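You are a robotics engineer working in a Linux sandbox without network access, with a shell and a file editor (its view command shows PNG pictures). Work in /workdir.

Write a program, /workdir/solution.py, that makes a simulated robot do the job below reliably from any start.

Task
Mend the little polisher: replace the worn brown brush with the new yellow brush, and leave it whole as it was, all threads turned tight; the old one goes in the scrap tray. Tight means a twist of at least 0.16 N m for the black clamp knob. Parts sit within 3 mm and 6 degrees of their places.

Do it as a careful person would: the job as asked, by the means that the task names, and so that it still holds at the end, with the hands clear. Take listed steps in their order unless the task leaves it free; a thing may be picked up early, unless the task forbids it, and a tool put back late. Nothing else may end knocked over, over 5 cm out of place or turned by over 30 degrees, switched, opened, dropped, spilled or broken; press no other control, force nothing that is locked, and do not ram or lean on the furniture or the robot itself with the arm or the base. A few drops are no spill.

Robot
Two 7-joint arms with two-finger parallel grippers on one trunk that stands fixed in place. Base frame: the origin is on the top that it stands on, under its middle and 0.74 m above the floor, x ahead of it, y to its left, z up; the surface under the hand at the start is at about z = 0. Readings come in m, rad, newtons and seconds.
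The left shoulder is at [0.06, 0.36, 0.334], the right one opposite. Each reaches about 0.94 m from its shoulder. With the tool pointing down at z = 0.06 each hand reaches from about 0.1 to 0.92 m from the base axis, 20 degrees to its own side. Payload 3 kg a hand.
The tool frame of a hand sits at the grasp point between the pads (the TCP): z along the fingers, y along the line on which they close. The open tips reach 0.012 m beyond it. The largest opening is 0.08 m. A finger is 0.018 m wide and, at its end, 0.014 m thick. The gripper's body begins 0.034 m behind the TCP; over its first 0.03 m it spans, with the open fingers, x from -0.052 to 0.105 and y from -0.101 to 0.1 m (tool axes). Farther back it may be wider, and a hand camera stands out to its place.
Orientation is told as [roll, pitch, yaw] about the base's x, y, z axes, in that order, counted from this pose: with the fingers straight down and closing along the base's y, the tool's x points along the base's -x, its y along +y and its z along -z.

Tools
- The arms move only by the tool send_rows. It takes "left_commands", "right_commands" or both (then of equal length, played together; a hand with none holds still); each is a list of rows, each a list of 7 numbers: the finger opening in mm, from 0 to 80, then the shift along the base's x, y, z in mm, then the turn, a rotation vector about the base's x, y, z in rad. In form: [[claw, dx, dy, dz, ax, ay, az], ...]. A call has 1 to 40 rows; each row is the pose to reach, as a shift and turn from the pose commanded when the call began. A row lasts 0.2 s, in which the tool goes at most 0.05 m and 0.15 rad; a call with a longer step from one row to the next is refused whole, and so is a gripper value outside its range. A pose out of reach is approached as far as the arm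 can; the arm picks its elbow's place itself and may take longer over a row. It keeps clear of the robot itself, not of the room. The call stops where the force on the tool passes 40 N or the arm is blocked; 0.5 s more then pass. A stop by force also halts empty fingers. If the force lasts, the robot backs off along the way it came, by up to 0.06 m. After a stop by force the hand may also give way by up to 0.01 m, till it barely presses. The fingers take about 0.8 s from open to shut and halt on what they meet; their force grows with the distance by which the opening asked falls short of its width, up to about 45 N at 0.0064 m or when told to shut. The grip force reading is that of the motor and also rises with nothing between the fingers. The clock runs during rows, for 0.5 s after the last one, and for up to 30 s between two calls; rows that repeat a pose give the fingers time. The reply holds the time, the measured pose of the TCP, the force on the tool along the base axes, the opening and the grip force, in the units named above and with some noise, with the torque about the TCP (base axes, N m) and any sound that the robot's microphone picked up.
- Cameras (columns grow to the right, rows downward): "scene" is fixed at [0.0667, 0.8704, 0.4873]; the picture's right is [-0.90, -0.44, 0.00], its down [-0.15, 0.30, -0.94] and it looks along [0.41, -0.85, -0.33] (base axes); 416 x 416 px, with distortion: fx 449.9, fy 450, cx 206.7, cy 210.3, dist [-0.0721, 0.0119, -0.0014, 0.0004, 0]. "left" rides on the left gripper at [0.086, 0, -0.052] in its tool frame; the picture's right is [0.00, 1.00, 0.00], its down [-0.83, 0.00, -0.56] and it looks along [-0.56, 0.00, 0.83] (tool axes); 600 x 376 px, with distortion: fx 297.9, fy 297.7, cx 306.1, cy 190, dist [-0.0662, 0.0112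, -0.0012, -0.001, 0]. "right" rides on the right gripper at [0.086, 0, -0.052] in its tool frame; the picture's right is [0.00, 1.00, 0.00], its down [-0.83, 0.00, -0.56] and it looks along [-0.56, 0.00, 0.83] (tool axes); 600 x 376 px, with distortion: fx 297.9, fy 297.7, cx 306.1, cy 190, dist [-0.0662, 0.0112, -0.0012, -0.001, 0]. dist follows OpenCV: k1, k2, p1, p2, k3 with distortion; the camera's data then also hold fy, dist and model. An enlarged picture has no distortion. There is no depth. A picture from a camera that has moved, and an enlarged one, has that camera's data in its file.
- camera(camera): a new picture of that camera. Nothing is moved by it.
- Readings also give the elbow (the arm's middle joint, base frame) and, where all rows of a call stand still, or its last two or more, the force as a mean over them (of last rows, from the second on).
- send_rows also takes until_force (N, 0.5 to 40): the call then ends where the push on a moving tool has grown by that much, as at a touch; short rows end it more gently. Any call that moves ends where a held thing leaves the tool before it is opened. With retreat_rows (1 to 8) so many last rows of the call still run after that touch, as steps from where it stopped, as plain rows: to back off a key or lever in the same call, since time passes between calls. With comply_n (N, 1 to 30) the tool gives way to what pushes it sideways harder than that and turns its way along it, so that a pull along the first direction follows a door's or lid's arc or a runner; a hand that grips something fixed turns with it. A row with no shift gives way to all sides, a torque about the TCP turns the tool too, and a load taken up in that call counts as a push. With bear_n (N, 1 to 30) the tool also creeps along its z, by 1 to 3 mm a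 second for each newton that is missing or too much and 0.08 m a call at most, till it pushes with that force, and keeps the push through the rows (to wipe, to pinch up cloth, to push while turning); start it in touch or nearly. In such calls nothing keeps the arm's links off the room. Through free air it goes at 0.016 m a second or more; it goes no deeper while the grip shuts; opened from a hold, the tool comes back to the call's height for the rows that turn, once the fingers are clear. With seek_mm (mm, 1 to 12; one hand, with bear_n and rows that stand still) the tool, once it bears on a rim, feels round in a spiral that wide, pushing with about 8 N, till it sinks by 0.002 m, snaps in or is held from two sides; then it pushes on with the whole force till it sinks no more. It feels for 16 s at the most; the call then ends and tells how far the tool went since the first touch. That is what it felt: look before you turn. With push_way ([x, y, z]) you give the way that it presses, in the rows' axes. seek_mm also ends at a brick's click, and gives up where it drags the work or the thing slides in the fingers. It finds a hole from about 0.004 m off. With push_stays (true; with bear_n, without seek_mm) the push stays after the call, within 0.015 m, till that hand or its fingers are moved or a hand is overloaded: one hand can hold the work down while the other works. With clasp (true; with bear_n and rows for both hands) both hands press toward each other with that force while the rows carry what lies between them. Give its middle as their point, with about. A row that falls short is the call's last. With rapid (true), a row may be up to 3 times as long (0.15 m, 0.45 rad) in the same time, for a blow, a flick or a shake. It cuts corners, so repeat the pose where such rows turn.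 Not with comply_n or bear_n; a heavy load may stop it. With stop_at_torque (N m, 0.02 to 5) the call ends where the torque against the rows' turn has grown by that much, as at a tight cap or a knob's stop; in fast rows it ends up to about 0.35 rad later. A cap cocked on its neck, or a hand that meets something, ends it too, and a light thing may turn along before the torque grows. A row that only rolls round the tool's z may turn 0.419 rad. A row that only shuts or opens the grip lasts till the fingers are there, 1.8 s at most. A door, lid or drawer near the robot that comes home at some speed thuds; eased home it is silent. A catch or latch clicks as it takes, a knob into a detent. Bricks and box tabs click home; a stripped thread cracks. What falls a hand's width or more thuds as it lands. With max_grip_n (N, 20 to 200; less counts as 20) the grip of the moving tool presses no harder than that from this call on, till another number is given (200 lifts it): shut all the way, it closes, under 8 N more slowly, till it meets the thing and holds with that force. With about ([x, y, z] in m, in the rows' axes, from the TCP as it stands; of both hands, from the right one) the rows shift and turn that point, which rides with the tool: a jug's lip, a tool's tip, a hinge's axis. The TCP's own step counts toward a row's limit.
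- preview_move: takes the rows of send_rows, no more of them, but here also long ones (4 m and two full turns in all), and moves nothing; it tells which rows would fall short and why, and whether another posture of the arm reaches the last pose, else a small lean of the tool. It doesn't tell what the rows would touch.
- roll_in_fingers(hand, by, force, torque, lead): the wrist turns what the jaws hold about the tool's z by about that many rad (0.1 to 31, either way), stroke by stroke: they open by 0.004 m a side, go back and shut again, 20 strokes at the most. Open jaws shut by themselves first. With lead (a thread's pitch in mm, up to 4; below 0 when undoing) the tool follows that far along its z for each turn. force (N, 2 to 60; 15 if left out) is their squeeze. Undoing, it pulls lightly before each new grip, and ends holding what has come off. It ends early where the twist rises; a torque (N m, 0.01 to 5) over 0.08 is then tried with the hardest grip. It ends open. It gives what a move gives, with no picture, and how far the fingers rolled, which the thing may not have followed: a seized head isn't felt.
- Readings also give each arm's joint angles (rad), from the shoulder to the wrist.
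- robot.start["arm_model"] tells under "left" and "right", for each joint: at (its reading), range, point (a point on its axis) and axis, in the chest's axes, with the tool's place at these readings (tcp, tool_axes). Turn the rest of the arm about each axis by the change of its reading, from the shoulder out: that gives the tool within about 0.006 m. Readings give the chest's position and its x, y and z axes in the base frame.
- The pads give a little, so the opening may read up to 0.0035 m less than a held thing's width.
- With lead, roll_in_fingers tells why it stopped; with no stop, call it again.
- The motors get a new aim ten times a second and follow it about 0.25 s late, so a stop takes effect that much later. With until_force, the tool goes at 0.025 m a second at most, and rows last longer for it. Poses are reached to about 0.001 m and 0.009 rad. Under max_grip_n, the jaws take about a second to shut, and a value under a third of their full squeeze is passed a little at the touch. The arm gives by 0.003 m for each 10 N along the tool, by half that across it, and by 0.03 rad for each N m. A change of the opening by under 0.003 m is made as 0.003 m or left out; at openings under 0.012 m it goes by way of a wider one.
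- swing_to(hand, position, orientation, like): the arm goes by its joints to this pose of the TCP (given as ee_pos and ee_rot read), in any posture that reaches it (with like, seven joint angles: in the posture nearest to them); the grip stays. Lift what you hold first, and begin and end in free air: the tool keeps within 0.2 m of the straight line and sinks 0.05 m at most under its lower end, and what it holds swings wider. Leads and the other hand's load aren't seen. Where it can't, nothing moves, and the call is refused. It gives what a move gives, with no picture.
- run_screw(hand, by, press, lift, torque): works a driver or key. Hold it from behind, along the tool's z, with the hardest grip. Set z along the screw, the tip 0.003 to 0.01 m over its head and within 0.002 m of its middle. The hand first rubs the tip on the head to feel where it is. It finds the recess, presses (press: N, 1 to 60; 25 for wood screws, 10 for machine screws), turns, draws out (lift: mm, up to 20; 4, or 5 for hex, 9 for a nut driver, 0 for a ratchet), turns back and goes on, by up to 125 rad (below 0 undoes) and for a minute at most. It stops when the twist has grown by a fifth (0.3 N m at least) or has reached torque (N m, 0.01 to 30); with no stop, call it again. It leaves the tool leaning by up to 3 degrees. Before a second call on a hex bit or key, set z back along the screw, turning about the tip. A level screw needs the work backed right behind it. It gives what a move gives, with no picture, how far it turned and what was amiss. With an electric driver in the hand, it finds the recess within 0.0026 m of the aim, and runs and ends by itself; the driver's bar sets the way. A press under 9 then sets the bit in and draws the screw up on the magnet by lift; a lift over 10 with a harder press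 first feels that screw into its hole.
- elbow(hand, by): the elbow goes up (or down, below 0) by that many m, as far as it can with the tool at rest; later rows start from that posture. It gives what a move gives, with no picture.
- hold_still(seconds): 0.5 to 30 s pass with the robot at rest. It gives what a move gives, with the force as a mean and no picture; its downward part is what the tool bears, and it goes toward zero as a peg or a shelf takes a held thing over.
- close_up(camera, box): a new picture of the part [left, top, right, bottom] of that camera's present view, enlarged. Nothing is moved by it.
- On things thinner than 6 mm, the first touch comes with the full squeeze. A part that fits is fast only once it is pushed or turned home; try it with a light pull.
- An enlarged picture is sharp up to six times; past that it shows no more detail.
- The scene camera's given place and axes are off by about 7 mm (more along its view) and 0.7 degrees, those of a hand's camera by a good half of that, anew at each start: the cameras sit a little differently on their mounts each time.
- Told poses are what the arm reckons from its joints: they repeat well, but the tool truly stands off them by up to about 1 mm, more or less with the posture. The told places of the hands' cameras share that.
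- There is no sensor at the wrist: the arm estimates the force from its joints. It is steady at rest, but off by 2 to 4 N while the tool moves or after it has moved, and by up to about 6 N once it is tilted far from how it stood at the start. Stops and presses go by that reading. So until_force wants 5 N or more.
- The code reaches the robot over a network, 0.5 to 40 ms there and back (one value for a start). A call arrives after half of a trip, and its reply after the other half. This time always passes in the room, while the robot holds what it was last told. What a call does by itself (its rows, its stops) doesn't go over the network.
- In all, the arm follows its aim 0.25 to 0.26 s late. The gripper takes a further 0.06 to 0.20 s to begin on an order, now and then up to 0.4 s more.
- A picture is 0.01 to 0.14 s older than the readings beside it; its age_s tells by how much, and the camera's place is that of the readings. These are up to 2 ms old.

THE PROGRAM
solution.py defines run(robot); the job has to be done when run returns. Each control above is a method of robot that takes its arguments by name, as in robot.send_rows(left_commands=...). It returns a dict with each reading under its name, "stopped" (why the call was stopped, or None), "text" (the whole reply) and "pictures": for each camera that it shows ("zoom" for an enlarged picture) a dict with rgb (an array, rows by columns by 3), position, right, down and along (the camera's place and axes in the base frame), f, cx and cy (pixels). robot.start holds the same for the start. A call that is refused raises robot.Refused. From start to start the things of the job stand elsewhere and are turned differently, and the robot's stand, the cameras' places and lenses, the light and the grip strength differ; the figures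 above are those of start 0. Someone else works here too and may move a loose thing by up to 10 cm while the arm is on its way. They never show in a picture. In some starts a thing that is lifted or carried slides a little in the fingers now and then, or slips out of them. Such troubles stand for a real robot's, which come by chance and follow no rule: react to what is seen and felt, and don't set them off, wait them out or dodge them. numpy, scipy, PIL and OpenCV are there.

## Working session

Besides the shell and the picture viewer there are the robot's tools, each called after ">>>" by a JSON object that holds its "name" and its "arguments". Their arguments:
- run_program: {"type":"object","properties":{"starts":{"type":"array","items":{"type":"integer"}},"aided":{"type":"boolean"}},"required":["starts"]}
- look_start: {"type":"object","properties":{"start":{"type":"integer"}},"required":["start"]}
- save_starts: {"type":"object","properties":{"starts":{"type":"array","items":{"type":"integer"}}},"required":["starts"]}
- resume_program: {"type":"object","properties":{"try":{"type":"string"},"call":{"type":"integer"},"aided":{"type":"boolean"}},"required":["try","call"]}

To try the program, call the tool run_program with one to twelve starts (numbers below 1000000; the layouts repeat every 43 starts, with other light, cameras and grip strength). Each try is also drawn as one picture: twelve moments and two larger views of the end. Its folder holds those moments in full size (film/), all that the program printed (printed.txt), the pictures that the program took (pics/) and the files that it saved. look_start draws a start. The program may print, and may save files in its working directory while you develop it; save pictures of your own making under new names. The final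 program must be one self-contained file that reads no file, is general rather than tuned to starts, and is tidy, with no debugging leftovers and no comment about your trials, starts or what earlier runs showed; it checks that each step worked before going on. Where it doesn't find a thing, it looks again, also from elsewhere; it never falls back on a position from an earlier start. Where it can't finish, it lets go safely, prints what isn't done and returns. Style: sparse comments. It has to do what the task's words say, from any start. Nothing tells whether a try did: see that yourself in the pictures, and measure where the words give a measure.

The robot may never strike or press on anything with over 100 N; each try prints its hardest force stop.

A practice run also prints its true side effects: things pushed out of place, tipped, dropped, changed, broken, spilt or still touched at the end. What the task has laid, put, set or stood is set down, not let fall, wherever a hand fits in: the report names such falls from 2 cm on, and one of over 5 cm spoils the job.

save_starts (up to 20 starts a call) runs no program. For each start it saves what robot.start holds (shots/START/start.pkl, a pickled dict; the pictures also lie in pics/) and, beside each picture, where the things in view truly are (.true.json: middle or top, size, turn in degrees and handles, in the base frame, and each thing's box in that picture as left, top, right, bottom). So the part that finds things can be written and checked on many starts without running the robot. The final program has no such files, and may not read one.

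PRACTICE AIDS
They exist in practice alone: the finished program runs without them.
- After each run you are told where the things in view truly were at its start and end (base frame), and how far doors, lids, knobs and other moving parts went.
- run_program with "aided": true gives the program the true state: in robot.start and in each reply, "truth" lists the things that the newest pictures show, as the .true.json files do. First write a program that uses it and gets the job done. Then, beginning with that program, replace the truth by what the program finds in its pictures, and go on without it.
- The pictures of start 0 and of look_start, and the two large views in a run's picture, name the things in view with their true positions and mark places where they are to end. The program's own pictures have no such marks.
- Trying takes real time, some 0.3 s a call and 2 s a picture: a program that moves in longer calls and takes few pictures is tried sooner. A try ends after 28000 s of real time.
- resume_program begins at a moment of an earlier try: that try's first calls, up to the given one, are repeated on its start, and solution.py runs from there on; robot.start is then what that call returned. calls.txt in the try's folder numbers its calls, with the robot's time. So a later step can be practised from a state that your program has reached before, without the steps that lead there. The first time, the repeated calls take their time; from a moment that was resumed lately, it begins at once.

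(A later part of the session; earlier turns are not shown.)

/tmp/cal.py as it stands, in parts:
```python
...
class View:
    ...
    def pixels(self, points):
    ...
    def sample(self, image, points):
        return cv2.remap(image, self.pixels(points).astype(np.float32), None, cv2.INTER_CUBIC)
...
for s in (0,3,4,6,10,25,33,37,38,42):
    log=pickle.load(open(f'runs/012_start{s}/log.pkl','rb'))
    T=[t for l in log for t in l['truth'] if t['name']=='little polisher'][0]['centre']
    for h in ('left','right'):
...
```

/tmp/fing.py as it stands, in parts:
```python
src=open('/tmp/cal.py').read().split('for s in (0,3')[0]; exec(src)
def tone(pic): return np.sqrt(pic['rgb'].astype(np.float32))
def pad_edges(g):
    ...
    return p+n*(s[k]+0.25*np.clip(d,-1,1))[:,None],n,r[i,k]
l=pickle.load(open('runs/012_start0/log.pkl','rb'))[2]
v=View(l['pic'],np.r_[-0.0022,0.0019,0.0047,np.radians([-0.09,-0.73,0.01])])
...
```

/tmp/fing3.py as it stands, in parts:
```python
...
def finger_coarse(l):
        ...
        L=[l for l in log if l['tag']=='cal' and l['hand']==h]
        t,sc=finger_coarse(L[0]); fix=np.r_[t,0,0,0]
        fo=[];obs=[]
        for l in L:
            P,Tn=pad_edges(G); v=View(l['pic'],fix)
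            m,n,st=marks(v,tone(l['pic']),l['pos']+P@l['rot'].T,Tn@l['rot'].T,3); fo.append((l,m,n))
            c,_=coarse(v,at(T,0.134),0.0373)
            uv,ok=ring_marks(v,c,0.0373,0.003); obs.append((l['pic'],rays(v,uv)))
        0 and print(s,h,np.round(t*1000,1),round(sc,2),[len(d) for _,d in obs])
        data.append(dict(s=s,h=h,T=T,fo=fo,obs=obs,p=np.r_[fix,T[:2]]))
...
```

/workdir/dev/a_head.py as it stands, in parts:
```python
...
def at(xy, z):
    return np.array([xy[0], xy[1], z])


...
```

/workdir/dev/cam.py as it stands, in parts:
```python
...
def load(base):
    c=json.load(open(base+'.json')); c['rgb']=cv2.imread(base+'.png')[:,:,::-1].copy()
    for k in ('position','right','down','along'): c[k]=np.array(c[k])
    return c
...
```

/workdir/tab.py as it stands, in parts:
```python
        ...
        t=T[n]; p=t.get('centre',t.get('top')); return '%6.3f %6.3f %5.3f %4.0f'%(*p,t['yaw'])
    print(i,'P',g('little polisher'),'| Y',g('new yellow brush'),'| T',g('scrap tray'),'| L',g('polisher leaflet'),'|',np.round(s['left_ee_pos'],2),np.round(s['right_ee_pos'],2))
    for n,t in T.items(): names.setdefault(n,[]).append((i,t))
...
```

```bash
cd /workdir; python3 - <<'E'
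s=open('/tmp/fing3.py').read()
s=s.replace("        t,sc=finger_coarse(L[0])","""        for l in L:
            l['pic']['position']=l['pos']+l['rot']@[0.086,0,-0.052]
            if sys.argv[1]=='1':
                A=Rot.from_matrix(np.array([[0,1,0],[-0.827,0,-0.562],[-0.562,0,0.827]])).as_matrix()@l['rot'].T
                l['pic'].update(right=A[0],down=A[1],along=A[2])
        t,sc=finger_coarse(L[0])""")
s=s.rsplit('\n',1)[0]
open('/tmp/fing4.py','w').write(s)
E
python3 /tmp/fing4.py 0; python3 /tmp/fing4.py 1
```

```text
[ 8.8400e+00  4.9520e+01  4.7410e+01 -6.4100e+00 -5.0000e-02 -0.0000e+00
  3.7320e+01  1.3432e+02]
0 l t [-2.9  1.8  4.1] r [-0.15 -0.84  0.16] dxy [ 0.3 -1. ] [0.14 0.16 0.14 0.13 0.23] f 0.14
0 r t [-2.   1.  -8.1] r [ 0.24 -0.45  0.04] dxy [ 0.1 -0.8] [0.07 0.13 0.1  0.18 0.23] f 0.17
3 l t [-4.4 -2.5 -5.9] r [-0.23  0.16 -0.14] dxy [-0.3  0.1] [0.04 0.06] f 0.15
3 r t [ 0.2 -1.2 -1.9] r [0.22 0.29 0.44] dxy [0.2 0.2] [0.12 0.06 0.15 0.08 0.12] f 0.16
4 l t [ 2.4  0.2 -1.5] r [0.76 0.15 0.14] dxy [-0.6  0.1] [0.12 0.06 0.07 0.09 0.1 ] f 0.14
4 r t [-3.2 -3.   0.9] r [ 0.31 -0.25  0.13] dxy [-1.2 -0.7] [0.17 0.2  0.09 0.13 0.24] f 0.17
6 l t [ 2.   3.1 -1.6] r [ 0.03 -0.22 -0.07] dxy [ 0.2 -0.5] [0.12 0.08 0.06 0.09 0.16] f 0.16
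6 r t [ 1.7  1.2 10. ] r [ 0.09 -0.49 -0.1 ] dxy [-0.3 -0.6] [0.14 0.41 0.09 0.1  0.22] f 0.19
10 l t [-3.1  1.9 -3.2] r [ 0.44 -0.1  -0.06] dxy [0.7 0.1] [0.07 0.25 0.15 0.16 0.09] f 0.14
10 r t [-1.9 -2.2 -2.8] r [ 0.25  0.1  -0.34] dxy [0.2 0.4] [0.11 0.05 0.1  0.13 0.06] f 0.14
25 l t [-3.   3.2 10.7] r [ 0.5  -0.15  0.56] dxy [-0.2 -0.6] [0.08 0.07 0.08 0.09 0.12] f 0.19
25 r t [1.8 2.1 3.3] r [-0.16 -0.13  0.43] dxy [-0.2  0.3] [0.1  0.09 0.05 0.05 0.05] f 0.19
33 l t [-2.1  0.4 -2.5] r [ 0.62 -0.31 -0.18] dxy [-0.5 -0.1] [0.18 0.2  0.12 0.08 0.15] f 0.10
33 r t [ 4.1 -2.  -2.9] r [-0.1  -0.65  0.15] dxy [-0.7  0.2] [0.1  0.12 0.11 0.04] f 0.13
37 l t [-0.5 -1.2 -2.3] r [-0.01 -0.57  0.39] dxy [ 0.1 -0.3] [0.12 0.07 0.14 0.14 0.09] f 0.16
37 r t [-1.2  0.  -9.9] r [-0.19 -0.22 -0.11] dxy [-0.2 -0.2] [0.13 0.17 0.06 0.14 0.04] f 0.13
38 l t [-2.1 -3.2 -3.7] r [-0.21  0.14 -0.74] dxy [-0.1 -0.3] [0.11 0.09 0.06 0.12 0.08] f 0.15
38 r t [-2.9  2.1 -8. ] r [-0.12 -0.02  0.11] dxy [-0.3 -0.2] [0.08 0.1  0.17 0.07 0.08] f 0.13
42 l t [-2.3 -4.6 -0.3] r [ 0.35 -0.16  0.13] dxy [ 0.8 -0. ] [0.14 0.17 0.03 0.07 0.12] f 0.14
42 r t [ 0.3 -2.4 -5.4] r [ 0.   -0.09 -0.1 ] dxy [ 0.  -0.4] [0.12 0.06 0.08 0.05 0.07] f 0.17
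[ 9.7400e+00  4.8920e+01  4.7100e+01 -6.7400e+00 -5.0000e-02  0.0000e+00
  3.7310e+01  1.3437e+02]
0 l t [-2.8  1.7  4.1] r [-0.01 -0.8   0.15] dxy [ 0.4 -1.1] [0.2  0.36 0.18 0.07 0.24] f 0.11
0 r t [-2.   1.1 -8.1] r [ 0.23 -0.46  0.02] dxy [ 0.1 -0.8] [0.06 0.11 0.14 0.08 0.23] f 0.11
3 l t [-4.7 -2.5 -5.8] r [-0.17  0.06  0.05] dxy [-0.   0.3] [0.03 0.06] f 0.06
3 r t [ 0.2 -1.2 -1.9] r [0.24 0.25 0.52] dxy [0.3 0.4] [0.12 0.22 0.14 0.06 0.05] f 0.09
4 l t [ 2.3  0.4 -1.6] r [0.72 0.08 0.22] dxy [-0.6  0.2] [0.13 0.06 0.15 0.06 0.12] f 0.08
4 r t [-3.1 -3.   0.9] r [ 0.32 -0.22  0.2 ] dxy [-1.2 -0.8] [0.23 0.22 0.13 0.11 0.23] f 0.09
6 l t [ 1.8  2.9 -1.5] r [ 0.1  -0.31 -0.07] dxy [ 0.5 -0.5] [0.13 0.1  0.04 0.08 0.14] f 0.07
6 r t [ 1.8  1.1 10. ] r [ 0.13 -0.51 -0.19] dxy [-0.1 -0.7] [0.09 0.44 0.14 0.08 0.13] f 0.07
10 l t [-3.1  2.  -3.2] r [ 0.39 -0.12  0.08] dxy [0.7 0.1] [0.07 0.14 0.13 0.19 0.14] f 0.08
10 r t [-2.  -2.3 -2.8] r [ 0.27  0.06 -0.22] dxy [0.3 0.6] [0.1  0.03 0.16 0.09 0.08] f 0.06
25 l t [-2.7  3.2 10.6] r [ 0.48 -0.05  0.52] dxy [-0.2 -0.8] [0.09 0.11 0.1  0.09 0.13] f 0.06
25 r t [1.6 1.9 3.3] r [-0.01 -0.26  0.45] dxy [0.  0.4] [0.11 0.06 0.05 0.08 0.06] f 0.08
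33 l t [-2.1  0.2 -2.4] r [ 0.79 -0.33 -0.16] dxy [-0.4 -0.2] [0.08 0.07 0.16 0.09 0.1 ] f 0.07
33 r t [ 4.1 -1.8 -3. ] r [-0.11 -0.62  0.14] dxy [-0.8  0.2] [0.1  0.1  0.09 0.08] f 0.08
37 l t [-0.4 -0.9 -2.4] r [-0.06 -0.49  0.4 ] dxy [-0.1 -0.3] [0.12 0.06 0.1  0.12 0.08] f 0.07
37 r t [-1.5  0.2 -9.9] r [-0.2  -0.25  0.01] dxy [-0.4 -0.1] [0.08 0.18 0.15 0.07 0.07] f 0.08
38 l t [-2.1 -2.9 -3.8] r [-0.31  0.19 -0.69] dxy [-0.1 -0.3] [0.1  0.05 0.09 0.1  0.09] f 0.08
38 r t [-3.   2.2 -8. ] r [-0.17 -0.06  0.13] dxy [-0.4 -0.1] [0.09 0.07 0.12 0.06 0.12] f 0.10
42 l t [-2.4 -4.4 -0.4] r [ 0.28 -0.14  0.12] dxy [0.8 0.1] [0.09 0.09 0.03 0.08 0.1 ] f 0.07
42 r t [ 0.2 -2.3 -5.4] r [-0.01 -0.09 -0.14] dxy [ 0.1 -0.3] [0.12 0.06 0.09 0.15 0.06] f 0.09
```

```bash
cd /workdir; cat > /tmp/geo.py <<'E'
import sys; sys.argv=sys.argv[:1]
src=open('/tmp/cal.py').read().split('for s in (0,3')[0]; exec(src)
exec('def tone'+open('/tmp/fing.py').read().split('def tone')[1].split('l=pickle')[0])
sys.path.insert(0,'dev'); import cam
fix=np.r_[-0.0028,0.0017,0.0041,np.radians([-0.01,-0.8,0.15])]
def V(n):
    c=cam.load(n); c['position']=c['position']-np.array([-0.0019,-0.0005,0.0003]); return View(c,fix)
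Tn=np.c_[-N[:,1],N[:,0],0*A]
def strength(v,im,c,r,d=0.00025):
    return np.minimum(np.linalg.norm(v.sample(im,c[...,None,:]+N*(r+d))-v.sample(im,c[...,None,:]+N*(r-d)),axis=-1),2.5).mean(-1)
panels=[]
for name,n,xy,foot,top,r0 in (('flange stack','009_start0/pics/037_zoom',(.256,-.017),.145,.158,.013),('flange table','009_start0/pics/053_zoom',(.42,.55),0,.013,.0065),('cream stack','009_start0/pics/061_zoom',(.256,-.017),.116,.145,.015),('cream table','009_start0/pics/077_zoom',(.22,.62),0,.029,.0065),('black stack','009_start0/pics/084_zoom',(.256,-.017),.087,.116,.015),('black table','009_start0/pics/101_zoom',(.32,.52),0,.029,.0065),('spacer table','010_start0/pics/135_zoom',(.28,.38),0,.012,.0065),('old tray','010_start0/pics/167_zoom',(.26,.235),.004,.033,.0065),('bare','010_start0/pics/175_zoom',(.256,-.017),.035,.046,.017)):
    v=V('runs/'+n); im=cv2.GaussianBlur(tone(v.picture),(0,0),1)
    g=np.arange(-0.004,0.004,0.0001); X,Y=np.meshgrid(g,g); C=at(xy,top)+np.c_[X.ravel(),Y.ravel(),0*X.ravel()]
    best=max(((strength(v,im,C,r).max(),r) for r in np.arange(r0-0.001,r0+0.0011,0.0002)))
    c=C[strength(v,im,C,best[1]).argmax()]
    rs=np.arange(0.003,0.05,0.0001); zs=np.arange(foot-0.002,top+0.004,0.00025)
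    M=np.array([strength(v,im,np.array([at(c,z) for z in zs]),r) for r in rs]).T
    pk=(M==ndimage.maximum_filter(M,(21,7)))&(M>0.45)
    print(name,np.round(c[:2]*1000,1),'eye',np.round((v.eye-c)*1000),[(round(rs[j]*1000,1),round((zs[i]-foot)*1000,1),round(float(M[i,j]),1)) for i,j in sorted(zip(*np.nonzero(pk)),key=lambda a:a[1])].__repr__().replace('np.float64',''))
E
python3 /tmp/geo.py; python3 -c "
import json
for n in ('036_left','037_zoom'): print(json.load(open('/workdir/runs/009_start0/pics/'+n+'.json')))"
```

```text
flange stack [256.9 -18.5] eye [-13.  21. 126.] [((3.3), (17.0), 1.3), ((4.5), (17.0), 2.4), ((5.0), (0.8), 1.5), ((6.5), (12.3), 2.5), ((13.0), (13.0), 1.8), ((25.8), (17.0), 1.3), ((26.1), (2.3), 2.2), ((27.0), (15.8), 1.5), ((27.4), (-2.0), 2.0), ((32.1), (16.3), 0.6), ((32.2), (4.5), 0.9), ((32.8), (2.8), 1.0), ((33.8), (9.0), 0.8), ((33.8), (16.8), 0.8), ((34.3), (12.0), 0.9), ((34.6), (-1.8), 1.4), ((34.8), (7.0), 0.9), ((35.7), (-2.0), 1.3), ((36.0), (15.0), 0.5), ((37.0), (12.8), 0.6), ((37.8), (10.3), 0.6), ((39.1), (7.5), 0.6), ((39.5), (6.5), 0.6), ((40.6), (4.0), 0.5), ((41.7), (11.0), 0.5), ((41.9), (0.8), 0.5), ((42.2), (10.0), 0.5), ((42.4), (7.3), 0.5), ((43.0), (6.3), 0.5), ((43.1), (-2.0), 0.6), ((44.6), (-2.0), 0.6), ((48.7), (16.5), 0.5), ((49.4), (14.5), 0.5)]
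flange table [420.3 549.6] eye [-20. -14. 160.] [((3.0), (12.5), 0.7), ((3.4), (6.8), 0.7), ((3.8), (13.0), 0.8), ((5.6), (13.2), 2.5), ((12.9), (17.0), 1.3), ((24.9), (9.2), 1.6)]
cream stack [256.8 -17.6] eye [-13.  20. 138.] [((3.0), (5.3), 1.0), ((3.2), (23.3), 1.1), ((3.2), (32.8), 0.8), ((3.8), (19.8), 1.4), ((4.5), (16.5), 1.2), ((5.6), (32.8), 1.6), ((6.4), (32.5), 1.7), ((7.3), (1.3), 0.5), ((7.8), (-1.5), 0.5), ((9.2), (17.0), 0.5), ((10.0), (24.8), 0.6), ((10.6), (15.8), 0.5), ((12.3), (14.5), 0.6), ((13.8), (13.3), 0.5), ((14.7), (-1.5), 0.7), ((15.0), (3.3), 0.8), ((15.2), (7.8), 0.9), ((16.0), (29.0), 1.9), ((17.3), (-1.3), 0.6), ((17.6), (5.8), 0.5), ((19.3), (20.5), 2.5), ((19.3), (20.8), 2.5), ((19.3), (21.0), 2.5), ((19.3), (21.3), 2.5), ((19.3), (21.5), 2.5), ((19.3), (21.8), 2.5), ((19.3), (22.0), 2.5), ((19.3), (22.3), 2.5), ((19.4), (20.3), 2.5), ((19.4), (20.5), 2.5), ((19.4), (20.8), 2.5), ((19.4), (21.0), 2.5), ((19.4), (21.3), 2.5), ((19.4), (21.5), 2.5), ((19.4), (21.8), 2.5), ((19.4), (22.0), 2.5), ((19.4), (22.3), 2.5), ((19.5), (20.0), 2.5), ((19.5), (20.3), 2.5), ((19.5), (20.5), 2.5), ((19.5), (20.8), 2.5), ((19.5), (21.0), 2.5), ((19.5), (21.3), 2.5), ((19.5), (21.5), 2.5), ((19.5), (21.8), 2.5), ((19.5), (22.0), 2.5), ((19.6), (19.5), 2.5), ((19.6), (19.8), 2.5), ((19.6), (20.0), 2.5), ((19.6), (20.3), 2.5), ((19.6), (20.5), 2.5), ((19.6), (20.8), 2.5), ((19.6), (21.0), 2.5), ((19.6), (21.3), 2.5), ((19.6), (21.5), 2.5), ((19.6), (21.8), 2.5), ((19.7), (19.3), 2.5), ((19.7), (19.5), 2.5), ((19.7), (19.8), 2.5), ((19.7), (20.0), 2.5), ((19.7), (20.3), 2.5), ((19.7), (20.5), 2.5), ((19.7), (20.8), 2.5), ((19.7), (21.0), 2.5), ((19.7), (21.3), 2.5), ((19.8), (18.8), 2.5), ((19.8), (19.0), 2.5), ((19.8), (19.3), 2.5), ((19.8), (19.5), 2.5),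 ((19.8), (19.8), 2.5), ((19.8), (20.0), 2.5), ((19.8), (20.3), 2.5), ((19.8), (20.5), 2.5), ((19.8), (20.8), 2.5), ((19.8), (21.0), 2.5), ((19.9), (18.5), 2.5), ((19.9), (18.8), 2.5), ((19.9), (19.0), 2.5), ((19.9), (19.3), 2.5), ((19.9), (19.5), 2.5), ((19.9), (19.8), 2.5), ((19.9), (20.0), 2.5), ((19.9), (20.3), 2.5), ((19.9), (20.5), 2.5), ((20.9), (22.8), 0.5), ((27.3), (20.8), 2.5), ((27.3), (21.0), 2.5), ((27.3), (21.3), 2.5), ((27.3), (21.5), 2.5), ((27.3), (21.8), 2.5), ((27.3), (22.0), 2.5), ((27.4), (20.5), 2.5), ((27.4), (20.8), 2.5), ((27.4), (21.0), 2.5), ((27.4), (21.3), 2.5), ((27.4), (21.5), 2.5), ((27.4), (21.8), 2.5), ((27.5), (20.3), 2.5), ((27.5), (20.5), 2.5), ((27.5), (20.8), 2.5), ((27.5), (21.0), 2.5), ((27.5), (21.3), 2.5), ((27.5), (21.5), 2.5), ((27.6), (19.8), 2.5), ((27.6), (20.0), 2.5), ((27.6), (20.3), 2.5), ((27.6), (20.5), 2.5), ((27.6), (20.8), 2.5), ((27.6), (21.0), 2.5), ((27.6), (21.3), 2.5), ((27.7), (19.5), 2.5), ((27.7), (19.8), 2.5), ((27.7), (20.0), 2.5), ((27.7), (20.3), 2.5), ((27.7), (20.5), 2.5), ((27.7), (20.8), 2.5), ((27.7), (21.0), 2.5), ((27.8), (19.3), 2.5), ((27.8), (19.5), 2.5), ((27.8), (19.8), 2.5), ((27.8), (20.0), 2.5), ((27.8), (20.3), 2.5), ((28.0), (21.5), 2.5), ((28.0), (21.8), 2.5), ((28.0), (22.0), 2.5), ((28.0), (22.3), 2.5), ((28.0), (22.5), 2.5), ((28.1), (20.8), 2.5), ((28.1), (21.0), 2.5), ((28.1), (21.3), 2.5), ((28.1), (21.5), 2.5), ((28.1), (21.8), 2.5), ((28.1), (22.0), 2.5), ((28.1), (22.3), 2.5), ((28.2), (20.3), 2.5), ((28.2), (20.5), 2.5), ((28.2), (20.8), 2.5), ((28.2), (21.0), 2.5), ((28.2), (21.3), 2.5), ((28.2), (21.5), 2.5), ((28.2), (21.8), 2.5), ((28.3), (20.0), 2.5), ((28.3), (20.3), 2.5), ((28.3), (20.5), 2.5), ((28.3), (20.8), 2.5), ((28.3), (21.0), 2.5), ((28.3), (21.3), 2.5), ((28.3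), (21.5), 2.5), ((28.4), (19.8), 2.5), ((28.4), (20.0), 2.5), ((28.4), (20.3), 2.5), ((28.4), (20.5), 2.5), ((28.4), (20.8), 2.5), ((28.4), (21.0), 2.5), ((28.4), (21.3), 2.5), ((28.5), (19.5), 2.5), ((28.5), (19.8), 2.5), ((28.5), (20.0), 2.5), ((28.5), (20.3), 2.5), ((28.5), (20.5), 2.5), ((28.5), (20.8), 2.5), ((28.5), (21.0), 2.5), ((28.6), (19.3), 2.5), ((28.6), (19.5), 2.5), ((28.6), (19.8), 2.5), ((28.6), (20.0), 2.5), ((28.6), (20.3), 2.5), ((28.6), (20.5), 2.5), ((33.7), (30.3), 1.3), ((34.2), (1.0), 0.9), ((35.2), (-2.0), 0.9), ((36.0), (21.3), 2.2), ((36.5), (20.0), 2.2), ((36.6), (19.8), 2.2), ((36.7), (19.5), 2.2), ((36.8), (19.3), 2.2), ((37.6), (17.0), 2.1), ((38.0), (16.3), 2.1), ((40.1), (11.3), 1.3), ((40.8), (32.8), 0.5), ((42.0), (29.3), 0.6), ((42.5), (28.0), 0.6), ((42.5), (32.8), 0.5), ((42.6), (5.0), 1.1), ((43.3), (3.0), 1.0), ((44.2), (1.3), 1.0), ((45.8), (20.0), 1.0), ((46.4), (-2.0), 0.5), ((47.0), (17.0), 1.0), ((48.5), (10.8), 0.6), ((49.9), (10.5), 0.6)]
cream table [220.7 621. ] eye [-10. -23. 144.] [((3.0), (1.3), 1.3), ((3.5), (5.2), 1.3), ((3.5), (29.5), 1.1), ((4.3), (25.2), 1.1), ((4.6), (14.2), 1.9), ((5.3), (19.5), 1.8), ((6.0), (31.2), 2.5), ((6.0), (31.5), 2.5), ((6.1), (30.0), 2.5), ((6.1), (30.2), 2.5), ((6.1), (30.5), 2.5), ((6.1), (30.8), 2.5), ((6.1), (31.0), 2.5), ((6.1), (31.2), 2.5), ((6.1), (31.5), 2.5), ((6.1), (31.8), 2.5), ((6.1), (32.0), 2.5), ((6.2), (29.2), 2.5), ((6.2), (29.5), 2.5), ((6.2), (29.8), 2.5), ((6.2), (30.0), 2.5), ((6.2), (30.2), 2.5), ((6.2), (30.5), 2.5), ((6.2), (30.8), 2.5), ((6.2), (31.0), 2.5), ((6.2), (31.2), 2.5), ((6.2), (31.5), 2.5), ((6.3), (28.7), 2.5), ((6.3), (29.0), 2.5), ((6.3), (29.2), 2.5), ((6.3), (29.5), 2.5), ((6.3), (29.8), 2.5), ((6.3), (30.0), 2.5), ((6.3), (30.2), 2.5), ((6.3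), (30.5), 2.5), ((6.3), (30.8), 2.5), ((6.3), (31.0), 2.5), ((6.4), (28.2), 2.5), ((6.4), (28.5), 2.5), ((6.4), (28.7), 2.5), ((6.4), (29.0), 2.5), ((6.4), (29.2), 2.5), ((6.4), (29.5), 2.5), ((6.4), (29.8), 2.5), ((6.4), (30.0), 2.5), ((6.4), (30.2), 2.5), ((6.4), (30.5), 2.5), ((6.5), (29.0), 2.5), ((6.5), (29.2), 2.5), ((6.5), (29.5), 2.5), ((6.5), (29.8), 2.5), ((6.5), (30.0), 2.5), ((12.8), (-1.5), 0.5), ((14.5), (21.0), 0.5), ((14.9), (29.8), 0.9), ((15.3), (7.0), 0.6), ((15.8), (15.5), 0.9), ((16.1), (24.2), 1.3), ((16.6), (32.8), 0.9), ((16.9), (21.5), 0.7), ((17.6), (29.8), 0.8), ((17.7), (8.0), 0.6), ((19.4), (19.8), 1.9), ((19.4), (20.0), 1.9), ((19.5), (19.5), 1.9), ((19.5), (19.8), 1.9), ((19.5), (20.0), 1.9), ((19.6), (1.0), 1.2), ((19.6), (18.8), 1.9), ((19.6), (19.3), 1.9), ((19.6), (19.5), 1.9), ((19.6), (19.8), 1.9), ((19.7), (18.3), 1.9), ((19.7), (18.5), 1.9), ((19.7), (19.0), 1.9), ((19.7), (19.3), 1.9), ((19.7), (19.5), 1.9), ((19.8), (18.0), 1.9), ((19.8), (18.3), 1.9), ((19.8), (18.8), 1.9), ((19.8), (19.0), 1.9), ((19.9), (17.8), 1.9), ((19.9), (18.0), 1.9), ((19.9), (18.3), 1.9), ((19.9), (18.5), 1.9), ((19.9), (18.8), 1.9), ((20.0), (17.5), 1.9), ((20.0), (17.8), 1.9), ((20.0), (18.0), 1.9), ((20.0), (18.3), 1.9), ((20.0), (18.5), 1.9), ((20.1), (18.0), 1.9), ((20.1), (18.3), 1.9), ((28.1), (17.0), 1.7), ((28.4), (21.0), 1.7), ((28.4), (21.2), 1.7), ((28.9), (17.2), 1.7), ((29.4), (-1.2), 1.0), ((36.3), (20.5), 1.6), ((36.3), (20.7), 1.6), ((36.3), (21.0), 1.6), ((36.3), (21.2), 1.6), ((36.4), (19.5), 1.6), ((36.4), (19.8), 1.6), ((36.4), (20.0), 1.6), ((36.4), (20.2), 1.6), ((36.4), (20.5), 1.6), ((36.4), (20.7), 1.6), ((36.4), (21.0), 1.6), ((36.5), (19.3), 1.6), ((36.5), (19.5), 1.6), ((36.5), (19.8), 1.6), ((36.5), (20.0), 1.6), ((36.5), (20.2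), 1.6), ((36.5), (20.5), 1.6), ((36.5), (20.7), 1.6), ((36.6), (19.0), 1.6), ((36.6), (19.3), 1.6), ((36.6), (19.5), 1.6), ((36.6), (19.8), 1.6), ((36.6), (20.0), 1.6), ((36.6), (20.2), 1.6), ((36.6), (20.5), 1.6), ((36.7), (18.8), 1.6), ((36.7), (19.0), 1.6), ((36.7), (19.3), 1.6), ((36.7), (19.5), 1.6), ((36.7), (19.8), 1.6), ((36.7), (20.0), 1.6), ((36.8), (18.3), 1.6), ((36.8), (18.5), 1.6), ((36.8), (18.8), 1.6), ((36.8), (19.0), 1.6), ((36.8), (19.3), 1.6), ((36.8), (19.5), 1.6), ((36.8), (19.8), 1.6), ((36.9), (18.0), 1.6), ((36.9), (18.3), 1.6), ((36.9), (18.5), 1.6), ((36.9), (18.8), 1.6), ((36.9), (19.0), 1.6), ((36.9), (19.3), 1.6), ((37.0), (17.8), 1.6), ((37.0), (18.0), 1.6), ((37.0), (18.3), 1.6), ((37.0), (18.5), 1.6), ((37.1), (17.2), 1.6), ((37.1), (17.5), 1.6), ((37.1), (17.8), 1.6), ((37.2), (19.8), 1.6), ((37.3), (19.3), 1.6), ((37.3), (19.5), 1.6), ((37.4), (19.0), 1.6), ((37.4), (19.3), 1.6), ((37.4), (19.5), 1.6), ((37.5), (18.8), 1.6), ((37.5), (19.0), 1.6), ((37.5), (19.3), 1.6), ((37.6), (18.5), 1.6), ((37.6), (18.8), 1.6), ((37.6), (19.0), 1.6), ((37.6), (19.3), 1.6), ((37.7), (18.0), 1.6), ((37.7), (18.3), 1.6), ((37.7), (18.5), 1.6), ((37.7), (18.8), 1.6), ((37.7), (19.0), 1.6), ((37.8), (17.8), 1.6), ((37.8), (18.0), 1.6), ((37.8), (18.3), 1.6), ((37.8), (18.5), 1.6), ((37.8), (18.8), 1.6), ((37.9), (17.5), 1.6), ((37.9), (17.8), 1.6), ((46.0), (20.5), 1.2), ((47.0), (17.2), 1.2), ((48.4), (8.5), 1.1), ((49.6), (0.0), 0.9)]
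black stack [257.3 -18.3] eye [-14.  21. 166.] [((3.2), (0.3), 1.2), ((3.7), (26.3), 1.2), ((4.6), (33.0), 1.1), ((6.6), (33.0), 1.5), ((15.5), (3.3), 0.5), ((15.9), (29.0), 1.7), ((19.2), (0.5), 0.5), ((20.7), (19.8), 2.5), ((20.7), (20.0), 2.5), ((20.7), (20.3), 2.5), ((20.7), (20.5), 2.5), ((20.7), (20.8), 2.5), ((20.7), (21.0), 2.5), ((20.7), (21.3), 2.5), ((20.7), (21.5), 2.5), ((20.8), (19.0), 2.5), ((20.8), (19.3), 2.5), ((20.8), (19.5), 2.5), ((20.8), (19.8), 2.5), ((20.8), (20.0), 2.5), ((20.8), (20.3), 2.5), ((20.8), (20.5), 2.5), ((20.8), (20.8), 2.5), ((20.8), (21.0), 2.5), ((20.8), (21.3), 2.5), ((20.9), (18.8), 2.5), ((20.9), (19.0), 2.5), ((20.9), (19.3), 2.5), ((20.9), (19.5), 2.5), ((20.9), (19.8), 2.5), ((20.9), (20.0), 2.5), ((20.9), (20.3), 2.5), ((20.9), (20.5), 2.5), ((20.9), (20.8), 2.5), ((21.0), (18.3), 2.5), ((21.0), (18.5), 2.5), ((21.0), (18.8), 2.5), ((21.0), (19.0), 2.5), ((21.0), (19.3), 2.5), ((21.0), (19.5), 2.5), ((21.0), (19.8), 2.5), ((21.0), (20.0), 2.5), ((21.0), (20.3), 2.5), ((21.0), (20.5), 2.5), ((21.1), (18.0), 2.5), ((21.1), (18.3), 2.5), ((21.1), (18.5), 2.5), ((21.1), (18.8), 2.5), ((21.1), (19.0), 2.5), ((21.1), (19.3), 2.5), ((21.1), (19.5), 2.5), ((21.1), (19.8), 2.5), ((21.1), (20.0), 2.5), ((21.2), (6.8), 1.4), ((21.2), (17.5), 2.5), ((21.2), (17.8), 2.5), ((21.2), (18.0), 2.5), ((21.2), (18.3), 2.5), ((21.2), (18.5), 2.5), ((21.2), (18.8), 2.5), ((21.2), (19.0), 2.5), ((21.2), (19.3), 2.5), ((21.2), (19.5), 2.5), ((21.3), (17.3), 2.5), ((21.3), (17.5), 2.5), ((21.3), (17.8), 2.5), ((21.3), (18.0), 2.5), ((21.3), (18.3), 2.5), ((26.2), (-2.0), 0.8), ((33.9), (29.3), 0.7), ((37.2), (11.5), 0.5), ((37.6), (18.0), 1.5), ((37.7), (3.5), 0.5), ((38.0), (-0.5), 0.5), ((38.0), (24.0), 0.6), ((38.7), (25.5), 0.5), ((39.3), (20.5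), 0.5), ((39.7), (-1.8), 0.5), ((39.8), (30.8), 0.9), ((40.1), (18.0), 0.5), ((40.9), (28.3), 0.8), ((41.0), (15.8), 0.5), ((41.0), (20.8), 0.6), ((41.8), (32.0), 0.9), ((41.9), (13.3), 0.5), ((42.0), (4.8), 0.6), ((43.3), (26.3), 1.1), ((43.8), (-0.3), 0.6), ((44.8), (6.3), 0.5), ((45.7), (16.5), 1.3), ((46.4), (14.5), 1.4)]
black table [319.3 522.9] eye [-12. -23. 144.] [((3.1), (3.8), 1.3), ((3.2), (20.5), 1.1), ((3.2), (30.8), 1.0), ((4.1), (26.3), 1.1), ((4.5), (14.0), 1.7), ((5.3), (19.8), 1.8), ((5.7), (7.2), 1.2), ((6.1), (30.2), 2.5), ((6.1), (30.5), 2.5), ((6.1), (30.8), 2.5), ((6.1), (31.0), 2.5), ((6.1), (31.2), 2.5), ((6.2), (29.2), 2.5), ((6.2), (29.5), 2.5), ((6.2), (29.8), 2.5), ((6.2), (30.0), 2.5), ((6.2), (30.2), 2.5), ((6.2), (30.5), 2.5), ((6.2), (30.8), 2.5), ((6.2), (31.0), 2.5), ((6.2), (31.2), 2.5), ((6.3), (28.7), 2.5), ((6.3), (29.0), 2.5), ((6.3), (29.2), 2.5), ((6.3), (29.5), 2.5), ((6.3), (29.8), 2.5), ((6.3), (30.0), 2.5), ((6.3), (30.2), 2.5), ((6.3), (30.5), 2.5), ((6.3), (30.8), 2.5), ((6.3), (31.0), 2.5), ((6.4), (28.2), 2.5), ((6.4), (28.5), 2.5), ((6.4), (28.7), 2.5), ((6.4), (29.0), 2.5), ((6.4), (29.2), 2.5), ((6.4), (29.5), 2.5), ((6.4), (29.8), 2.5), ((6.4), (30.0), 2.5), ((6.4), (30.2), 2.5), ((6.4), (30.5), 2.5), ((6.5), (28.7), 2.5), ((6.5), (29.0), 2.5), ((6.5), (29.2), 2.5), ((6.5), (29.5), 2.5), ((6.5), (29.8), 2.5), ((6.5), (30.0), 2.5), ((6.6), (29.5), 2.5), ((12.7), (0.0), 0.5), ((15.0), (29.0), 0.7), ((15.7), (11.5), 0.7), ((16.0), (28.5), 1.4), ((16.6), (8.0), 0.6), ((17.2), (5.2), 0.6), ((17.9), (2.5), 0.6), ((18.9), (-1.5), 0.5), ((20.8), (1.3), 1.0), ((21.1), (17.2), 1.8), ((21.2), (16.8), 1.8), ((21.2), (17.0), 1.8), ((22.5), (6.0), 0.7), ((24.4), (0.5), 0.6), ((25.1), (-1.5), 0.5), ((35.4), (32.0), 0.5), ((35.9),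 (29.8), 0.5), ((36.7), (30.8), 0.6), ((37.8), (16.5), 0.8), ((37.9), (27.0), 0.5), ((38.2), (32.8), 0.5), ((39.0), (31.5), 0.5), ((39.3), (-1.8), 0.5), ((39.9), (16.8), 0.5), ((40.4), (8.0), 0.5), ((41.1), (12.5), 0.5), ((41.5), (20.5), 0.5), ((41.7), (31.2), 0.6), ((42.0), (17.0), 0.5), ((42.4), (30.5), 0.6), ((43.1), (32.2), 0.6), ((43.3), (14.5), 0.5), ((43.9), (17.5), 0.5), ((43.9), (32.0), 0.7), ((45.1), (6.8), 0.5), ((45.4), (20.5), 1.1), ((45.9), (-1.5), 0.5), ((47.2), (9.5), 1.0), ((47.4), (-2.0), 0.6), ((48.5), (1.3), 0.9)]
spacer table [281.3 379. ] eye [-25.   0. 161.] [((3.0), (15.8), 1.0), ((3.1), (11.8), 1.0), ((3.5), (8.8), 1.0), ((3.9), (15.8), 1.3), ((4.0), (1.0), 1.0), ((6.2), (1.3), 2.5), ((7.1), (12.0), 2.5), ((7.1), (12.2), 2.5), ((7.1), (12.5), 2.5), ((7.1), (12.8), 2.5), ((7.2), (11.0), 2.5), ((7.2), (11.2), 2.5), ((7.2), (11.5), 2.5), ((7.2), (11.8), 2.5), ((7.2), (12.0), 2.5), ((14.9), (11.5), 2.4)]
old tray [261.7 233.6] eye [-23.  12. 141.] [((3.0), (20.5), 1.0), ((3.6), (6.3), 1.3), ((3.9), (26.5), 0.8), ((4.0), (30.0), 0.9), ((4.5), (12.8), 1.7), ((5.7), (21.8), 1.6), ((6.1), (29.8), 2.5), ((6.1), (30.0), 2.5), ((6.1), (30.3), 2.5), ((6.2), (28.8), 2.5), ((6.2), (29.0), 2.5), ((6.2), (29.3), 2.5), ((6.2), (29.5), 2.5), ((6.2), (29.8), 2.5), ((6.2), (30.0), 2.5), ((6.2), (30.3), 2.5), ((6.2), (30.5), 2.5), ((6.2), (30.8), 2.5), ((6.3), (28.0), 2.5), ((6.3), (28.3), 2.5), ((6.3), (28.5), 2.5), ((6.3), (28.8), 2.5), ((6.3), (29.0), 2.5), ((6.3), (29.3), 2.5), ((6.3), (29.5), 2.5), ((6.3), (29.8), 2.5), ((6.3), (30.0), 2.5), ((6.3), (30.3), 2.5), ((6.4), (27.5), 2.5), ((6.4), (27.8), 2.5), ((6.4), (28.0), 2.5), ((6.4), (28.3), 2.5), ((6.4), (28.5), 2.5), ((6.4), (28.8), 2.5), ((6.4), (29.0), 2.5), ((6.4), (29.3), 2.5), ((6.4), (29.5), 2.5), ((6.4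), (29.8), 2.5), ((6.5), (28.0), 2.5), ((6.5), (28.3), 2.5), ((6.5), (28.5), 2.5), ((6.5), (28.8), 2.5), ((6.5), (29.0), 2.5), ((9.5), (32.5), 0.5), ((10.0), (30.8), 0.5), ((10.9), (27.8), 0.5), ((12.2), (1.8), 0.5), ((12.8), (-1.0), 0.5), ((14.1), (14.5), 0.5), ((15.0), (11.0), 0.8), ((15.0), (28.5), 1.1), ((15.6), (8.8), 0.7), ((15.8), (24.8), 1.0), ((17.1), (17.8), 0.6), ((17.4), (1.8), 0.5), ((18.3), (14.3), 0.5), ((18.5), (-2.0), 0.5), ((20.7), (5.0), 0.7), ((20.9), (11.0), 0.6), ((21.1), (22.8), 0.8), ((21.3), (32.3), 0.5), ((26.5), (31.8), 0.5), ((27.9), (30.0), 0.7), ((28.6), (27.8), 0.8), ((28.8), (17.8), 1.0), ((29.2), (32.5), 0.6), ((29.8), (27.0), 0.7), ((29.9), (32.3), 0.6), ((30.1), (2.8), 0.6), ((30.6), (19.0), 0.8), ((31.0), (7.5), 0.8), ((31.0), (31.8), 0.6), ((31.2), (22.5), 0.6), ((31.3), (12.3), 0.7), ((32.0), (24.0), 0.7), ((32.1), (1.0), 0.7), ((32.1), (5.8), 0.7), ((32.1), (30.3), 0.6), ((32.2), (9.5), 0.7), ((33.0), (-0.5), 0.6), ((33.0), (11.5), 0.6), ((33.0), (25.5), 0.6), ((33.1), (20.0), 0.6), ((33.6), (24.8), 0.6), ((33.7), (15.3), 0.7), ((33.9), (1.5), 0.7), ((34.0), (9.8), 0.7), ((34.1), (21.8), 0.6), ((34.2), (14.8), 0.7), ((34.2), (27.3), 0.6), ((34.5), (32.8), 0.6), ((34.6), (0.8), 0.7), ((34.6), (20.8), 0.6), ((34.9), (5.8), 0.6), ((35.1), (14.5), 0.6), ((36.0), (23.8), 0.6), ((36.3), (26.8), 0.6), ((36.5), (7.0), 0.7), ((36.7), (12.8), 0.6), ((37.1), (-2.0), 0.5), ((37.2), (23.5), 0.5), ((37.4), (32.3), 0.7), ((37.8), (28.5), 0.7), ((37.9), (0.5), 0.6), ((38.4), (8.8), 0.6), ((38.8), (14.8), 0.6), ((39.0), (3.3), 0.5), ((39.2), (26.5), 0.5), ((39.3), (30.3), 0.5), ((39.8), (6.3), 0.6), ((40.2), (0.3), 0.5), ((40.3), (5.8), 0.6), ((40.3), (9.3), 0.6), ((40.4), (13.3), 0.6), ((40.6), (20.0), 0.5), ((41.3), (1.5), 0.7), ((41.7), (14.5), 0.5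), ((42.4), (-2.0), 0.6), ((42.4), (6.5), 0.5), ((42.8), (14.0), 0.5), ((43.7), (3.5), 0.5), ((45.5), (-1.5), 0.5)]
bare [257.2 -18.2] eye [ 18. -42. 237.] [((6.2), (13.0), 1.4), ((17.8), (11.0), 1.6), ((19.7), (3.8), 1.7), ((19.8), (8.5), 1.7)]
{'position': [0.2443, 0.0039, 0.2889], 'right': [0.8906, 0.4549, -0.0013], 'down': [0.4463, -0.8745, -0.1898], 'along': [-0.0875, 0.1685, -0.9818], 'f': 297.9, 'cx': 306.1, 'cy': 190.0, 'fy': 297.7, 'dist': [-0.0662, 0.0112, -0.0012, -0.001, 0], 'model': 'radial', 'age_s': 0.033}
{'position': [0.2444, 0.0037, 0.2888], 'right': [0.8906, 0.4548, -0.0013], 'down': [0.4463, -0.8746, -0.1895], 'along': [-0.0874, 0.1682, -0.9819], 'f': 714.9, 'cx': 299.5, 'cy': -86.8, 'age_s': 0.03}
```

```bash
cd /workdir; cat > /tmp/col.py <<'E'
import sys; sys.argv=sys.argv[:1]
src=open('/tmp/cal.py').read().split('for s in (0,3')[0]; exec(src)
x,keys=pickle.load(open('/tmp/joint.pkl','rb'))
def fixed(s,l):
    i=keys.index((s,l['hand'])); p=dict(l['pic']); p['position']=l['pos']+l['rot']@[0.086,0,-0.052]
    return View(p,x[8+8*i:14+8*i])
S={}
def ann(c,r0,r1,z): return (at(c,z)+N[None]*np.linspace(r0,r1,4)[:,None,None]).reshape(-1,3)
for s in (0,3,4,6,10,25,33,37,38,42):
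    log=pickle.load(open(f'runs/012_start{s}/log.pkl','rb'))
    T={t['name']:t.get('centre',t.get('top')) for l in log for t in l['truth']}
    P=T['little polisher']
    for l in log:
        v=fixed(s,l); im=cv2.GaussianBlur(l['pic']['rgb'].astype(np.float32),(0,0),1)
        over=np.linalg.norm(v.eye[:2]-P[:2])<0.05
        sets=dict(yellow=ann(T['new yellow brush'],.026,.04,.018),hub=ann(T['new yellow brush'],.009,.013,.029),tray=ann(T['scrap tray'],.0,.04,.004),table=ann(T['new yellow brush'],.062,.07,0))
        if over: sets.update(cream=ann(P,.04,.044,.134),knob=ann(P,0,.013,.179),red=ann(P,.0,.001,.04)[:1]*0+[[9,9,0]])
        for k,pts in sets.items():
            uv=v.pixels(pts)
            if not((uv>5).all() and (uv[:,0]<595).all() and (uv[:,1]<265).all()): continue
            if k in('yellow','hub','tray','table') and l['tag']=='rest': continue
            c=v.sample(im,pts[None])[0].clip(0)+4
            S.setdefault(k,[]).append(np.percentile(np.c_[np.log(c[:,0]/c[:,1]),np.log(c[:,2]/c[:,1]),c.mean(1)],[20,50,80],axis=0))
for k,v in S.items():
    v=np.array(v); print(k,len(v)); 
    for j,n in enumerate('abv'): print('   ',n,np.round(np.percentile(v[:,0,j],[0,5]),2),np.round(np.percentile(v[:,1,j],[0,50,100]),2),np.round(np.percentile(v[:,2,j],[95,100]),2))
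E
python3 /tmp/col.py
python3 - <<'E'
import pickle,numpy as np,cv2
H=np.zeros((300,400,3)); C=np.zeros((300,400))
import glob
ims=[l['pic']['rgb'] for s in (0,3,4,6,10,25,33,37,38,42) for l in pickle.load(open(f'/workdir/runs/012_start{s}/log.pkl','rb'))]
for im in ims:
    f=cv2.GaussianBlur(im.astype(np.float32),(0,0),1)[::2,::2].reshape(-1,3)+4
    a=np.log(f[:,0]/f[:,1]); b=np.log(f[:,2]/f[:,1])
    i=np.clip(((0.8-b)/2.8*300).astype(int),0,299); j=np.clip(((a+0.8)/3.2*400).astype(int),0,399)
    np.add.at(H,(i,j),f); np.add.at(C,(i,j),1)
col=H/np.maximum(C,1)[...,None]; d=np.clip(np.log10(C+1)/4.5,0,1)
out=np.hstack([np.where(C[...,None]>3,col,255),cv2.applyColorMap((d*255).astype(np.uint8),cv2.COLORMAP_JET)[:,:,::-1]]).astype(np.uint8)
out=cv2.resize(out,None,fx=2,fy=2,interpolation=cv2.INTER_NEAREST)
for o in (0,800):
    for a in np.arange(-0.5,2.1,0.5): x=int((a+0.8)/3.2*800)+o; out[::6,x]=128; cv2.putText(out,'%.1f'%a,(x,12),0,0.4,(255,0,255))
    for b in np.arange(-1.5,0.6,0.5): y=int((0.8-b)/2.8*600); out[y,o:o+800:6]=128; cv2.putText(out,'%.1f'%b,(o,y),0,0.4,(255,0,255))
cv2.imwrite('/tmp/m.png',out[:,:,::-1])
E
```

```text
hub 70
    a [0.14 0.15] [0.16 0.31 0.58] [0.6  0.61]
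    b [-1.12 -0.96] [-0.96 -0.57 -0.27] [-0.26 -0.25]
    v [60.64 67.41] [ 67.44 142.71 200.14] [192.65 209.57]
tray 67
    a [0.02 0.04] [0.04 0.09 0.15] [0.13 0.15]
    b [-0.15 -0.13] [-0.14 -0.07  0.02] [0.01 0.02]
    v [78.68 88.15] [ 82.83 119.16 174.95] [167.08 197.64]
yellow 60
    a [0.28 0.29] [0.32 0.39 0.64] [0.63 0.77]
    b [-1.75 -1.71] [-1.59 -1.19 -1.09] [-1.01 -0.98]
    v [31.27 37.85] [ 39.54 104.57 131.54] [138.17 144.37]
table 54
    a [-0.13 -0.12] [-0.11 -0.06  0.02] [0.05 0.09]
    b [-0.73 -0.69] [-0.58 -0.35 -0.25] [-0.24 -0.23]
    v [45.58 47.93] [ 58.36 124.45 158.14] [159.39 168.08]
cream 39
    a [0.   0.02] [0.02 0.08 0.12] [0.15 0.17]
    b [-0.23 -0.23] [-0.19 -0.12 -0.09] [-0.07 -0.06]
    v [141.38 146.57] [162.61 196.64 248.11] [236.23 252.97]
knob 42
    a [0.07 0.1 ] [0.09 0.17 0.25] [0.28 0.29]
    b [-0.34 -0.27] [-0.32 -0.14 -0.04] [-0.06 -0.02]
    v [16.7  19.81] [19.73 41.64 95.32] [ 76.1  105.43]
```

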